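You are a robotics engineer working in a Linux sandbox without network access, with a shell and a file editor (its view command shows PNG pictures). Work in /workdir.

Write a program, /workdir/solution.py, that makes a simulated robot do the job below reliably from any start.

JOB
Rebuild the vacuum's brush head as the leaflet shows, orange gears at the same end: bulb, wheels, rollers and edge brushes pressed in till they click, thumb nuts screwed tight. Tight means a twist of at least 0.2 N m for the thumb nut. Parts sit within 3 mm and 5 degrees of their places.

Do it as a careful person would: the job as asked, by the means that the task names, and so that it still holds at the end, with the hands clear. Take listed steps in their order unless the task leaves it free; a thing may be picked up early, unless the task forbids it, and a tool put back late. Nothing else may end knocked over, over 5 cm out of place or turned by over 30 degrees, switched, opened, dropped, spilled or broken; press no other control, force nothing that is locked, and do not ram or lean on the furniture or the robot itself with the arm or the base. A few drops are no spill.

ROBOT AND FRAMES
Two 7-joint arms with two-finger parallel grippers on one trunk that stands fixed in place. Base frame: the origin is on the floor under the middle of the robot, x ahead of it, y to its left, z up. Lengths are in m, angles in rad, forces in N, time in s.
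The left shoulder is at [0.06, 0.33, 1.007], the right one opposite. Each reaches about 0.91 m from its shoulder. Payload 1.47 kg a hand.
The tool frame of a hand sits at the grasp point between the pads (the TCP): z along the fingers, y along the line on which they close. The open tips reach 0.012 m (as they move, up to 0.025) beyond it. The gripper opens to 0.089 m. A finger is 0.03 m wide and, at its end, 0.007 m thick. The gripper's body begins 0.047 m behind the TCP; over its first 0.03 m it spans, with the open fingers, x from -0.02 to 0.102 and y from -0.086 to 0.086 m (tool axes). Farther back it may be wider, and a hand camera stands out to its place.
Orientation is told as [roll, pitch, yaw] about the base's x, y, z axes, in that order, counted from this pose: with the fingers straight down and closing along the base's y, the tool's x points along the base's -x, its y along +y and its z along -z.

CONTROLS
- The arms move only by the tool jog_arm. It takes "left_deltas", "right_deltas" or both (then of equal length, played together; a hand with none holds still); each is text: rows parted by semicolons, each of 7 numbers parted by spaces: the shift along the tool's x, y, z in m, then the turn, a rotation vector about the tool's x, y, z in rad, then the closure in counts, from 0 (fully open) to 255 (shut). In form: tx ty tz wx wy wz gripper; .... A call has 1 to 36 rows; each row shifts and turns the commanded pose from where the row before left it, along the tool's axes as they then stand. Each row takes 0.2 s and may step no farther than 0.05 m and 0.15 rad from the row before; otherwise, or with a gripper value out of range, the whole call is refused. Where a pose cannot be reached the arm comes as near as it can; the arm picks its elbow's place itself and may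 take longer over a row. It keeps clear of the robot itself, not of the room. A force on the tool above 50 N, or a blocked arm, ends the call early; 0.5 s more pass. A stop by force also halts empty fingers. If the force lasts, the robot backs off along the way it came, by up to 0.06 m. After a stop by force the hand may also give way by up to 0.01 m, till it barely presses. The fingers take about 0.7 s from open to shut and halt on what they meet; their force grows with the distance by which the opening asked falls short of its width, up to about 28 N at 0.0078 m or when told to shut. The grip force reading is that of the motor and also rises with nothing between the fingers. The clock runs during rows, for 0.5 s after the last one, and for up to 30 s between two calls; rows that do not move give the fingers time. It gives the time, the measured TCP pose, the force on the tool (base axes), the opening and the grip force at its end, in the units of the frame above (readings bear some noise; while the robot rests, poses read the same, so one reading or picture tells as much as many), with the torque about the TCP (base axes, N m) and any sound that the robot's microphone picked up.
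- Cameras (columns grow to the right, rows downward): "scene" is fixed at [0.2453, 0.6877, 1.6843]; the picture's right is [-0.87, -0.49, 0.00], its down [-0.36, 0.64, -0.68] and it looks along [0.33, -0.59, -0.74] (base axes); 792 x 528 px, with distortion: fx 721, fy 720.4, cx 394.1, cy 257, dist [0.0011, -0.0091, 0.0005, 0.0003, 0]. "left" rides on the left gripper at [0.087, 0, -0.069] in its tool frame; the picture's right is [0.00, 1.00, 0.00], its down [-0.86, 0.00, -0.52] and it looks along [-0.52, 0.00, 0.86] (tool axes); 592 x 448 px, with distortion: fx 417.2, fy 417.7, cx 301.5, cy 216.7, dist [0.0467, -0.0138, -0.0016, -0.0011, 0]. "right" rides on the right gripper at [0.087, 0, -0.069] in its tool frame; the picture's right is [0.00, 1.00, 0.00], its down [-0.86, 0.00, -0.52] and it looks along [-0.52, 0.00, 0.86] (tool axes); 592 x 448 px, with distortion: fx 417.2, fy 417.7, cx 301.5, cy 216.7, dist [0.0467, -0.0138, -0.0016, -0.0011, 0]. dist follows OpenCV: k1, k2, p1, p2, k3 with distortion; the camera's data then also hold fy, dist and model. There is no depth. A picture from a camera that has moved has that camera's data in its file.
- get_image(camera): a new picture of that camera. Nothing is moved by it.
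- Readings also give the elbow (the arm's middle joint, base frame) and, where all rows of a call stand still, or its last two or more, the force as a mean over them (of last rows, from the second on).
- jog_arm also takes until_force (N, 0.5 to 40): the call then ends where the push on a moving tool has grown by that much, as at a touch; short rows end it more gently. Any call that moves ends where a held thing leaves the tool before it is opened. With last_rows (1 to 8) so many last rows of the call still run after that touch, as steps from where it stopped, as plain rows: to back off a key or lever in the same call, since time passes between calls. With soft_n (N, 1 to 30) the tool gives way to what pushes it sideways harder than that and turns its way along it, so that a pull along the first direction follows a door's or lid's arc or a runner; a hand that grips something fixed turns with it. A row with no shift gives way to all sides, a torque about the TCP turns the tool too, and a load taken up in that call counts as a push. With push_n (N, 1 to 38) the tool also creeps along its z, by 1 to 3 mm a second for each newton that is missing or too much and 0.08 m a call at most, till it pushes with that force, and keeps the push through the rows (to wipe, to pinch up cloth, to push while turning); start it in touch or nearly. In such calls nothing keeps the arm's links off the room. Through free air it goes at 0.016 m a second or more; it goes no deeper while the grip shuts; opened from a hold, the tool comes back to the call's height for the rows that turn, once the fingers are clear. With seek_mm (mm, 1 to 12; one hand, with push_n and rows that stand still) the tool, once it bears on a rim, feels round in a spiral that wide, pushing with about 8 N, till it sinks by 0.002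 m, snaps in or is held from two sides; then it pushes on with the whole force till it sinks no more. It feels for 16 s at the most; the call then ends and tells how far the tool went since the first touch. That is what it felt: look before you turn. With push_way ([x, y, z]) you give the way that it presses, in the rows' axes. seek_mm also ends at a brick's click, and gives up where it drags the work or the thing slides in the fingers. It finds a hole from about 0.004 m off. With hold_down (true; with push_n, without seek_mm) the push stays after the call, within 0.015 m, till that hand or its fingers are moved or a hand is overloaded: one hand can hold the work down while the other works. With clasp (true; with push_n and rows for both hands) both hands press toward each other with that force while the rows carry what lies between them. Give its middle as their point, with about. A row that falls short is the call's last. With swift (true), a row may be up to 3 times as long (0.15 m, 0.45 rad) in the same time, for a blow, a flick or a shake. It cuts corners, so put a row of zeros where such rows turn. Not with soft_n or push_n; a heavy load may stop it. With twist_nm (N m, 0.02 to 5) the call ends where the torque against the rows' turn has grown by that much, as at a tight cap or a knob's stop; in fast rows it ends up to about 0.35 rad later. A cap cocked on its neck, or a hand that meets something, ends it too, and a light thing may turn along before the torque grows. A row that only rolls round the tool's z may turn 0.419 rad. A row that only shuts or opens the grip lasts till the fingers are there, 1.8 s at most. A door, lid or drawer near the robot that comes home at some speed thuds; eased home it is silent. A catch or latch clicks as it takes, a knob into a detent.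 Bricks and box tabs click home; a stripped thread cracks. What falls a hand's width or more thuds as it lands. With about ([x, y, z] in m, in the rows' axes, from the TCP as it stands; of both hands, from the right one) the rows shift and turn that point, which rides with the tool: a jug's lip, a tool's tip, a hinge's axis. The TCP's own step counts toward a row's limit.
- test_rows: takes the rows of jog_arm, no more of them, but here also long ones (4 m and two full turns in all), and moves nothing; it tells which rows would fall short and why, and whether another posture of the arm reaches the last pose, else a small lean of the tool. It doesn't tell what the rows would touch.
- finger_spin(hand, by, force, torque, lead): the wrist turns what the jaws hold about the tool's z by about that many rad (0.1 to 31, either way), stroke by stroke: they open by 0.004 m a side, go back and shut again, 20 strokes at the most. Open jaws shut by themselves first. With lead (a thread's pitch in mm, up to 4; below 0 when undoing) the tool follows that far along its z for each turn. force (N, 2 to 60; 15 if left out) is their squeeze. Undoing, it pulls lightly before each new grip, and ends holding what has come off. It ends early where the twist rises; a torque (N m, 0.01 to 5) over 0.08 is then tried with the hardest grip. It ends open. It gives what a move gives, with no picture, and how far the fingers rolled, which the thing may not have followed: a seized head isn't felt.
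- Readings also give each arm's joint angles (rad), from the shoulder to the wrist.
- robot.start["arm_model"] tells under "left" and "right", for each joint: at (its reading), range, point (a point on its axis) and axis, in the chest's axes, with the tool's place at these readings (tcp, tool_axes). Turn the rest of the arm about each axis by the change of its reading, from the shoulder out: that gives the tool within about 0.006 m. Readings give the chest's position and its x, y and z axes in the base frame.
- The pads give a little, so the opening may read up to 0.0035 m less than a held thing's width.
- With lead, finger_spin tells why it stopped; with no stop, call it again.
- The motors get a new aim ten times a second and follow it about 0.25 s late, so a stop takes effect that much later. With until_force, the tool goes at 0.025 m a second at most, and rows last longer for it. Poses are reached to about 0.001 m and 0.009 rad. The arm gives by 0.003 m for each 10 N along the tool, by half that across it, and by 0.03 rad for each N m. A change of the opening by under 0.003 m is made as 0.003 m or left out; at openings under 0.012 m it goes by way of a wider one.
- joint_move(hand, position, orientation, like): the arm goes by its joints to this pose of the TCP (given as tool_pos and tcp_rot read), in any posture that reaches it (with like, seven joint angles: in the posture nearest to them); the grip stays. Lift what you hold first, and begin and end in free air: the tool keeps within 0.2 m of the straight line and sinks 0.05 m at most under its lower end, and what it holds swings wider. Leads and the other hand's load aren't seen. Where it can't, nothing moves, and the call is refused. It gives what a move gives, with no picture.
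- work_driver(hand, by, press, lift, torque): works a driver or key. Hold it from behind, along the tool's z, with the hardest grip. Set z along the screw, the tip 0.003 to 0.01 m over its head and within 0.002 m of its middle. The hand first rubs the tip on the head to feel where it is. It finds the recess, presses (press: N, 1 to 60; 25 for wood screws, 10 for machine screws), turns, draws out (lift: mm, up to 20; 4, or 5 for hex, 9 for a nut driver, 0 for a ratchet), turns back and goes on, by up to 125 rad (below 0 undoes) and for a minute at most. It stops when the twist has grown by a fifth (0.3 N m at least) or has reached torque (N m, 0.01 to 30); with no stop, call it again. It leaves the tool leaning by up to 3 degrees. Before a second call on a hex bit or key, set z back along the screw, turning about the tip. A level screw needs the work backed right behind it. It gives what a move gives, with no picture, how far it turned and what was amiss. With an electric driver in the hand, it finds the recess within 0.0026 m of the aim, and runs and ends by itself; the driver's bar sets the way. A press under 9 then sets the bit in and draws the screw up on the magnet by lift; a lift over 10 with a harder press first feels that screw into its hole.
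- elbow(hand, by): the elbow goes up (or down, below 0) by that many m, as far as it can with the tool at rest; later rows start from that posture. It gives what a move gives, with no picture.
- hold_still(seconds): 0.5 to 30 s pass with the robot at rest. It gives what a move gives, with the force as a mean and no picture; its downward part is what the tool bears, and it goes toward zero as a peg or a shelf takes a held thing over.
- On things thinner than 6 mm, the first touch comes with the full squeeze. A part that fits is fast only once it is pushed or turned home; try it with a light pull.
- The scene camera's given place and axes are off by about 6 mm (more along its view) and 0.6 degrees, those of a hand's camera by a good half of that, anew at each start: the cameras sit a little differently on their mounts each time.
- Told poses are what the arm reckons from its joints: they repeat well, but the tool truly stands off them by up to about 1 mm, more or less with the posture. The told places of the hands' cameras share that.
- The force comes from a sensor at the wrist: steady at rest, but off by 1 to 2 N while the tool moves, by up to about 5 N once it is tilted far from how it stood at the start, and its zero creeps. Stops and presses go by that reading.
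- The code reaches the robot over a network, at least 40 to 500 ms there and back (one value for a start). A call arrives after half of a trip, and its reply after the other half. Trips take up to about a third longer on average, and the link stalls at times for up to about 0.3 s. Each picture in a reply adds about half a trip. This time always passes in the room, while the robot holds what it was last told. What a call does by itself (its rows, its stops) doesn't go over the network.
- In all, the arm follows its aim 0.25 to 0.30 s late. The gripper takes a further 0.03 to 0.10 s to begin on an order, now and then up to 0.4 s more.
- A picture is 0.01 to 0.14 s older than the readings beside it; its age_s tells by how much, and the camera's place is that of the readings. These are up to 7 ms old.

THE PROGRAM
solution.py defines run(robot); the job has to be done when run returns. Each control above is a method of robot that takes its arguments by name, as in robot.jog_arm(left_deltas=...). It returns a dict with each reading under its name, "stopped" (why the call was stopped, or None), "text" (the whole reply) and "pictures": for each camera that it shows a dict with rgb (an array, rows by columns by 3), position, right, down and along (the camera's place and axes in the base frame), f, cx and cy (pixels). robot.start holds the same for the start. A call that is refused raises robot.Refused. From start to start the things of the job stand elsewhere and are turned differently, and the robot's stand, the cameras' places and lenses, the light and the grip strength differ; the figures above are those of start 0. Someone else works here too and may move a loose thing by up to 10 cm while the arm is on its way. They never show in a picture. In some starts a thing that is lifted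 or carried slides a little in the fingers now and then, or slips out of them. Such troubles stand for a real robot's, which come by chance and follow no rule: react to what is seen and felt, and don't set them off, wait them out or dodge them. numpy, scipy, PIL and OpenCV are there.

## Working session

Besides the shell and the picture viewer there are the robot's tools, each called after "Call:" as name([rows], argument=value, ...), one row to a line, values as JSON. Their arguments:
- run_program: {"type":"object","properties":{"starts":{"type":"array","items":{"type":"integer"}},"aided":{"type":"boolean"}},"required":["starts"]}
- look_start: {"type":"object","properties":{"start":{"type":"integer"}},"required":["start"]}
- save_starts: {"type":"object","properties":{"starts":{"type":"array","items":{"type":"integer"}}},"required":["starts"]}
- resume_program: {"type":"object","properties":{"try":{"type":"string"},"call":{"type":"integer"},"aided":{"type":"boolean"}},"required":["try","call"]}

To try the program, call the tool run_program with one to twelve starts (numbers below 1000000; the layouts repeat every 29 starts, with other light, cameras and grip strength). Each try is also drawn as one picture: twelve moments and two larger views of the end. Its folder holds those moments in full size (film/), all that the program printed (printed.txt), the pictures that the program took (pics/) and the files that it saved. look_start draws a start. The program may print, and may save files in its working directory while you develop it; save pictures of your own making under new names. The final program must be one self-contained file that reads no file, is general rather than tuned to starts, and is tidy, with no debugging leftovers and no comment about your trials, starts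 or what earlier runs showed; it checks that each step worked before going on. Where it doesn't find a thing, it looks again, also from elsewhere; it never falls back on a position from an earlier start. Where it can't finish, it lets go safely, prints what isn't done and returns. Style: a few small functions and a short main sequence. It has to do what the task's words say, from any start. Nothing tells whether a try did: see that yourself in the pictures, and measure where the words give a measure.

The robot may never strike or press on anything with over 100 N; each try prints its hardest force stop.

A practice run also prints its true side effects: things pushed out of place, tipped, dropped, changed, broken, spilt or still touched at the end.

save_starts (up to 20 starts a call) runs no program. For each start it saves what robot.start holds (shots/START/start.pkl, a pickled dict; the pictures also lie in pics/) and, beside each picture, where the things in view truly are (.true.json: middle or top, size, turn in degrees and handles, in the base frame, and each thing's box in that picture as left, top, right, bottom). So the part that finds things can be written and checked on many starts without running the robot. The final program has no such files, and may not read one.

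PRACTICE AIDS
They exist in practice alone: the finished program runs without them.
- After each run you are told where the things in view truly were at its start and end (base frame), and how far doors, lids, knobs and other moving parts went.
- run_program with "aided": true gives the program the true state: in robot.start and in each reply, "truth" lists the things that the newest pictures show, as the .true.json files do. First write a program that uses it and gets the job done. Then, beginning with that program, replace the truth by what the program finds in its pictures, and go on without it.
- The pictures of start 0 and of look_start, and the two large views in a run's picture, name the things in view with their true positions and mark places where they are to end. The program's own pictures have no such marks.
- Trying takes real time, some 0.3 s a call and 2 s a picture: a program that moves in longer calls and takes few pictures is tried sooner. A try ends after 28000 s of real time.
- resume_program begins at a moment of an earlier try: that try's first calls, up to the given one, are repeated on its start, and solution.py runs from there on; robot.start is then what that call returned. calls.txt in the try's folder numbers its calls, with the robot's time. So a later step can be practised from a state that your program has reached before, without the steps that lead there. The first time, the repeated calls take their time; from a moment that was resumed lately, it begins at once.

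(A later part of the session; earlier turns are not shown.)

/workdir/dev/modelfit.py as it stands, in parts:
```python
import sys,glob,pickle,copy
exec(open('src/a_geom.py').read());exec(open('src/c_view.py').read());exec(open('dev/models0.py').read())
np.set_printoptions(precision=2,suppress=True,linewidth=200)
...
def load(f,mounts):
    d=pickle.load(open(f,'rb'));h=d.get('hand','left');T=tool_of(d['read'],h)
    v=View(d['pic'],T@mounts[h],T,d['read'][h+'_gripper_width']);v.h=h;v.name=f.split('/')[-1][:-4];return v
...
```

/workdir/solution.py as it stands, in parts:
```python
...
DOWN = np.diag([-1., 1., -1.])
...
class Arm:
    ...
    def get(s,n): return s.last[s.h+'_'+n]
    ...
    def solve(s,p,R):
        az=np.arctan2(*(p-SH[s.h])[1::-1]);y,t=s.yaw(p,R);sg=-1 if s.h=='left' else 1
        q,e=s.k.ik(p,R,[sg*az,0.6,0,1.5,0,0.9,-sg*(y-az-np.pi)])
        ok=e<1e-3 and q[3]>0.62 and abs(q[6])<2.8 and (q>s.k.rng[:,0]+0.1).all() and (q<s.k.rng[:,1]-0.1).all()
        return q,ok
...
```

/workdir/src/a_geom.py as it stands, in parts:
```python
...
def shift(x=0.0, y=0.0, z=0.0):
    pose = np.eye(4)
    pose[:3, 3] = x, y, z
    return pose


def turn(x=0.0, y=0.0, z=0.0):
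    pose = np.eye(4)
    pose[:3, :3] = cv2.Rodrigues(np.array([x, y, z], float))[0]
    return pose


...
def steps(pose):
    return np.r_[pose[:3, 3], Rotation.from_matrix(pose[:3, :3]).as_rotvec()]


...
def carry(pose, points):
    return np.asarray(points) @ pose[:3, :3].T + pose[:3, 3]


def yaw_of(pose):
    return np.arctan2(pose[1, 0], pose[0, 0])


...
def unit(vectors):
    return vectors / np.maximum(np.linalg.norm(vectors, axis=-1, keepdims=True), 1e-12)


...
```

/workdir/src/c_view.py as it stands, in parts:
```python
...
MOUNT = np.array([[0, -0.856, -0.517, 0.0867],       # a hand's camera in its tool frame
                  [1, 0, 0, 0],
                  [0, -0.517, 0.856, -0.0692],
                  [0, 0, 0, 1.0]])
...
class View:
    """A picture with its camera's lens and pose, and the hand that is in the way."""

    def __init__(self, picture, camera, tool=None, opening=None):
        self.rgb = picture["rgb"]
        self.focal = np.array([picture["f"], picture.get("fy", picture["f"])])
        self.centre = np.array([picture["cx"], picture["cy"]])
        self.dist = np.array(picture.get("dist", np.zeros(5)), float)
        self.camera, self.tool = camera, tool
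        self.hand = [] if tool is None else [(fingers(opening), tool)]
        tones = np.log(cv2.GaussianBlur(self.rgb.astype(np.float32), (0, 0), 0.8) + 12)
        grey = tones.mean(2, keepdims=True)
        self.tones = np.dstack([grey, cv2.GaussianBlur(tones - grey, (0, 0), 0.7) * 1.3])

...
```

View /workdir/view/a.png

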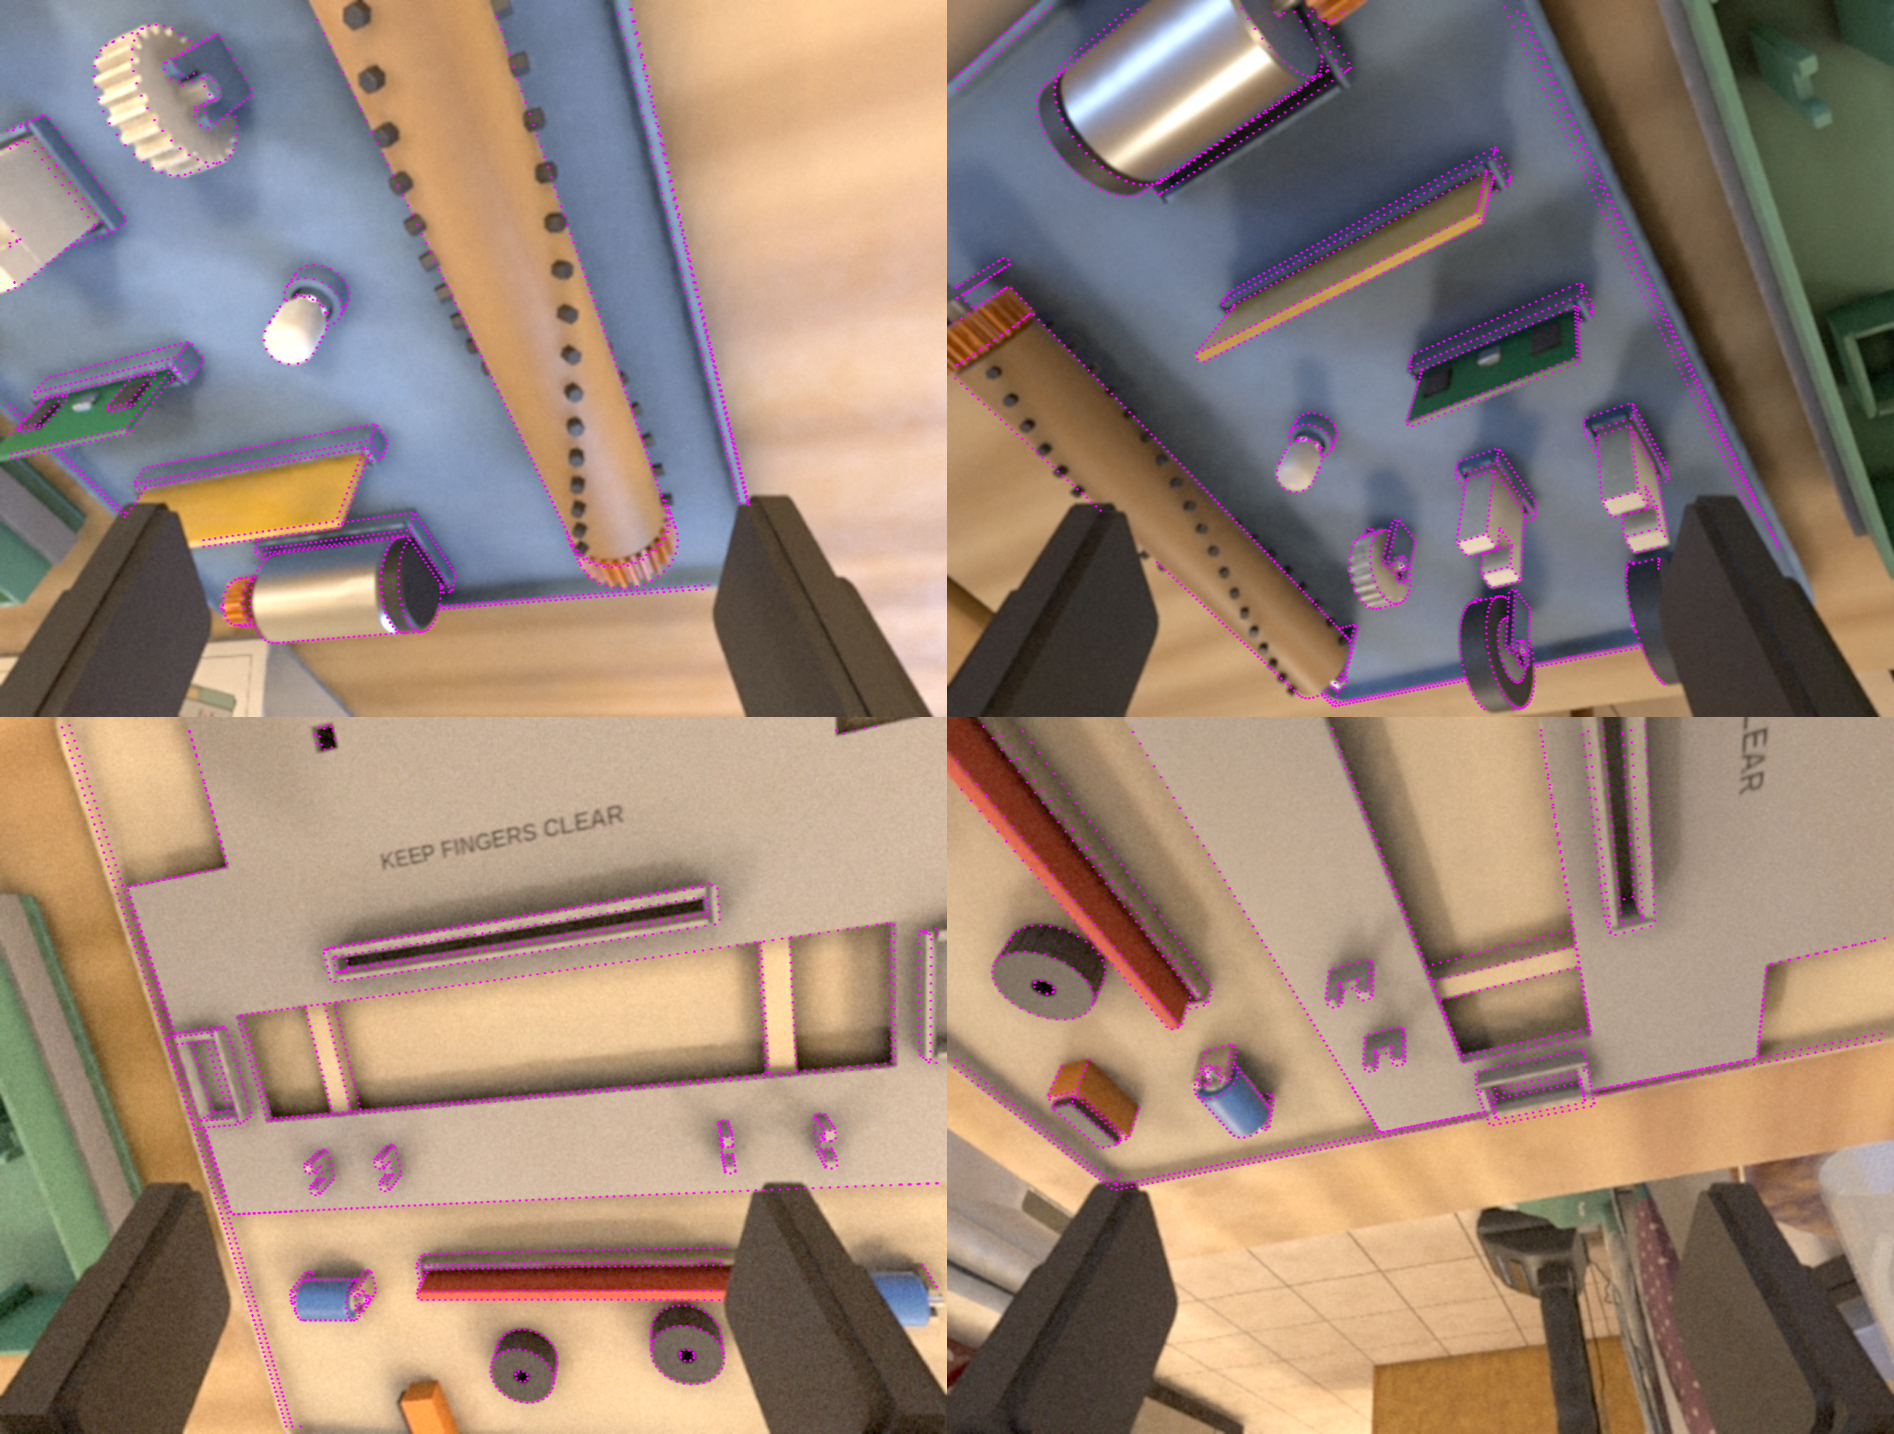

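```bash
cd /workdir; cat > src/d_arm.py <<'E'


# ---------------------------------------------------------------- arms

def hand_pose(point, yaw, lean=(0, 0)):
    """A hand turned by yaw (at pi its camera is on the far side), then leant by a level rotation vector."""
    return shift(*point) @ turn(*lean) @ turn(z=yaw) @ DOWN


def lean_of(pose):
    axis = np.cross([0, 0, -1.0], pose[:3, 2])
    return unit(axis)[:2] * np.arctan2(np.linalg.norm(axis), -pose[2, 2])


class Arm(Frame):
    """One arm with its gripper and camera; as a frame, it is the measured tool pose."""

    def __init__(self, robot, side):
        super().__init__()
        self.robot, self.side, self.sign = robot, side, 1 if side == "left" else -1
        model, chest = robot.start["arm_model"][side], np.array(robot.start["chest position"])
        self.zero, self.limits = np.array(model["at"]), np.array(model["range"])
        self.pivots, self.axes = np.array(model["point"]) + chest, unit(np.array(model["axis"], float))
        self.zero_tool = shift(*(chest + model["tcp"])) @ turn(*Rotation.from_matrix(np.array(model["tool_axes"]).T).as_rotvec())
        self.shoulder = chest + [0.06, self.sign * 0.33, 0]
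        self.mount = Frame(local=MOUNT)
        self.closure = 0
        self.note(robot.start)
        self.aim = self.pose

    def note(self, reply):
        self.reply = reply
        self.local = shift(*self.read("tool_pos")) @ turn(*Rotation.from_euler("xyz", self.read("tcp_rot")).as_rotvec()) @ DOWN

    def read(self, name):
        return self.reply[f"{self.side}_{name}"]

    def bearing(self, pose):
        return np.arctan2(*(pose[:3, 3] - self.shoulder)[1::-1])

    def heading(self, pose):
        """The hand's yaw, counted so that the wrist's stop is never crossed between two headings."""
        yaw = yaw_of(turn(*-lean_of(pose)) @ pose @ DOWN)
        return self.bearing(pose) + (yaw - self.bearing(pose)) % (2 * np.pi)

    def posture(self, pose):
        """The joint angles for a pose with the elbow up, or None where it is not within easy reach."""
        bearing = self.bearing(pose)
        angles = np.array([-self.sign * bearing, 0.6, 0, 1.5, 0, 0.9, self.sign * (self.heading(pose) - bearing - np.pi)])
        for _ in range(20):
            link, axes, pivots = np.eye(4), [], []
            for axis, pivot, angle in zip(self.axes, self.pivots, angles - self.zero):
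                axes.append(link[:3, :3] @ axis)
                pivots.append(carry(link, pivot))
                link = link @ shift(*pivot) @ turn(*axis * angle) @ shift(*-pivot)
            tool = link @ self.zero_tool
            miss = np.r_[(pose - tool)[:3, 3], steps(pose @ inv(tool))[3:], -angles[2]]
            if np.abs(miss).max() < 1e-3:
                within = (angles > self.limits[:, 0] + 0.1).all() and (angles < self.limits[:, 1] - 0.1).all()
                return angles if within and angles[3] > 0.62 and abs(angles[6]) < 2.8 else None
            slopes = np.vstack([np.cross(axes, tool[:3, 3] - pivots).T, np.transpose(axes), np.eye(7)[2]])
            step = np.linalg.solve(slopes.T @ slopes + 1e-4 * np.eye(7), slopes.T @ miss)
            angles += step / max(1, 2 * np.abs(step).max())
        return None

    def reaches(self, *poses):
        return all(self.posture(pose) is not None for pose in poses)

    def settle(self, pose):
        """Go through free air to a pose, taking the elbow-up posture."""
        self.note(self.robot.joint_move(hand=self.side, position=pose[:3, 3].tolist(), like=self.posture(pose).tolist(),
                                        orientation=Rotation.from_matrix((pose @ DOWN)[:3, :3]).as_euler("xyz").tolist()))
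        self.aim = pose

    def between(self, start, goal, pace):
        a, b = (np.r_[pose[:3, 3], self.heading(pose), lean_of(pose)] for pose in (start, goal))
        size = max(np.linalg.norm((b - a)[:3]) / pace, (abs(b[3] - a[3]) + np.linalg.norm((b - a)[4:])) / 0.14)
        return [hand_pose(c[:3], c[3], c[4:]) for c in np.linspace(a, b, int(size) + 2)[1:]]

    def move(self, *goals, pace=0.045, opening=None, **options):
        """Go through these poses; tells whether the last one was reached without a stop."""
        if opening is not None:
            self.closure = round(255 * np.clip(1 - opening / 0.089, 0, 1))
        path = [self.aim]
        for goal in goals or path[:]:
            path += self.between(path[-1], goal, pace)
        for first in range(0, len(path) - 1, 36):
            leg = path[first:first + 37]
            rows = ";".join(" ".join(f"{x:.6f}" for x in steps(inv(a) @ b)) + f" {self.closure}" for a, b in zip(leg, leg[1:]))
            self.note(self.robot.jog_arm(**{f"{self.side}_deltas": rows}, **options))
            if self.reply["stopped"] or any("out of reach" in key for key in self.reply):
                self.aim = self.pose
                return False
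            self.aim = leg[-1]
        return True

    def look(self):
        picture = self.robot.get_image(camera=self.side)["pictures"][self.side]
        return View(picture, self.mount, self.pose, self.read("gripper_width"))
E
cat > dev/logwrap.py <<'E'


# ---- development only: log every call
import pickle as _pk, time as _tm
class _Log:
    def __init__(s, r):
        s._r = r; s.start = r.start; s.Refused = r.Refused; s._n = 0; s._f = open('log.pkl', 'wb'); s._t = _tm.time()
        _pk.dump(('start', {}, s._pack(r.start)), s._f)
    def _pack(s, r):
        r = dict(r); P = {}
        for k, p in (r.get('pictures') or {}).items():
            P[k] = {**p, 'rgb': cv2.imencode('.png', p['rgb'])[1]}
        r['pictures'] = P
        return r
    def __getattr__(s, name):
        def call(**k):
            r = getattr(s._r, name)(**k); s._n += 1
            _pk.dump((name, k, s._pack(r)), s._f); s._f.flush()
            h = k.get('hand') or k.get('camera') or ('left' if 'left_deltas' in k else 'right')
            if name == 'get_image': print('  #%d pic %s  real %.0f' % (s._n, h, _tm.time() - s._t)); return r
            ex = [(a, b) for a, b in r.items() if not a.startswith(('left_', 'right_', 'chest', 'text', 'truth', 'stopped', 'pictures', 'arm_model')) and a != 't' and 'allow' not in a]
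            g = lambda n: r.get(h + '_' + n)
            if g('tool_pos') is None: print('  #%d %s' % (s._n, name), r.get('text')); return r
            print('  #%d t%.0f %s %s' % (s._n, r['t'], name[:5], h[0].upper()), {a: b for a, b in k.items() if 'deltas' not in a and a not in ('hand', 'position', 'orientation', 'like')} or '',
                  np.round(np.array(g('tool_pos')) * 1e3 - [0, 0, 750], 1).tolist(), np.round(np.degrees(g('tcp_rot')), 1).tolist(), 'F', g('wrist_force'), 'T', g('ft_torque'), 'w%.1f' % (g('gripper_width') * 1e3), 'f%.0f' % g('finger_force'),
                  'q3 %.2f' % g('joint angles')[2], (r['stopped'] or '')[:90], ex or '')
            return r
        return call
_run = run
def run(robot):
    _run(_Log(robot))
E
cat > dev/build.sh <<'E'
#!/bin/bash
# build.sh [extra files...]: dev build of solution.py with call logging;  build.sh final: the plain one
cd /workdir
if [ "$1" = final ]; then cat src/*.py > solution.py; else cat src/*.py "$@" dev/logwrap.py > solution.py; fi
python3 -c "import ast;ast.parse(open('/workdir/solution.py').read())" && wc -l solution.py
E
chmod +x dev/build.sh
cat > src/b_things.py <<'E'


class Frame:
    """A pose that rides on another frame, or stands by itself."""

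    def __init__(self, base=None, local=np.eye(4)):
        self.base, self.local = base, local

    @property
    def pose(self):
        return self.local if self.base is None else self.base.pose @ self.local
E
python3 - <<'E'
s=open('src/c_view.py').read()
s=s.replace("def __init__(self, picture, camera, tool=None, opening=None):","def __init__(self, picture, mount, tool=None, opening=None):").replace("self.camera, self.tool = camera, tool","self.mount, self.tool = mount, tool")
open('src/c_view.py','w').write(s)
E
cat > dev/ex4.py <<'E'


def run(robot):
    arms=[Arm(robot,s) for s in('left','right')]
    for a in arms: a.settle(hand_pose([0.42,a.sign*0.45,1.05],np.pi))
    for a in arms:
        for y in (0.33,0.05):
            P=hand_pose([0.58,a.sign*y,1.17],np.pi,(0,-0.55));print(a.posture(P))
            a.move(P);a.look()
        a.move(hand_pose([0.42,a.sign*0.45,1.05],np.pi))
    robot.get_image(camera='scene')
E
dev/build.sh dev/ex4.py; python3 - <<'E'
import pickle,numpy as np
exec(open('solution.py').read())
class R: start=pickle.load(open('shots/0/start.pkl','rb'))
for s in('left','right'):
    a=Arm(R,s);print(a.limits.T)
    for y in (0.33,0.05):
        P=hand_pose([0.58,a.sign*y,1.17],np.pi,(0,-0.55));print(np.round(a.posture(P),2),(P@MOUNT)[:3,2:].T)
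E
```

```text
413 solution.py
[[-3.05433 -2.02458 -3.05433 -0.05236 -3.05433 -1.65806 -3.05433]
 [ 3.05433  2.05949  3.05433  3.15905  3.05433  3.10669  3.05433]]
[-0.   -0.25  0.    1.94  0.    0.9  -0.  ] [[ 6.66509006e-03  6.33142395e-17 -9.99990288e-01]
 [ 6.17743920e-01  3.30000000e-01  1.27431168e+00]]
[ 0.6   0.04  0.    1.6  -0.34  1.05  0.7 ] [[ 6.66509006e-03  6.33142395e-17 -9.99990288e-01]
 [ 6.17743920e-01  5.00000000e-02  1.27431168e+00]]
[[-3.05433 -2.02458 -3.05433 -0.05236 -3.05433 -1.65806 -3.05433]
 [ 3.05433  2.05949  3.05433  3.15905  3.05433  3.10669  3.05433]]
[ 0.   -0.26 -0.    1.94 -0.    0.9  -0.  ] [[ 6.66509006e-03  6.33142395e-17 -9.99990288e-01]
 [ 6.17743920e-01 -3.30000000e-01  1.27431168e+00]]
[ 0.6   0.04  0.    1.6  -0.34  1.05  0.7 ] [[ 6.66509006e-03  6.33142395e-17 -9.99990288e-01]
 [ 6.17743920e-01 -5.00000000e-02  1.27431168e+00]]
```

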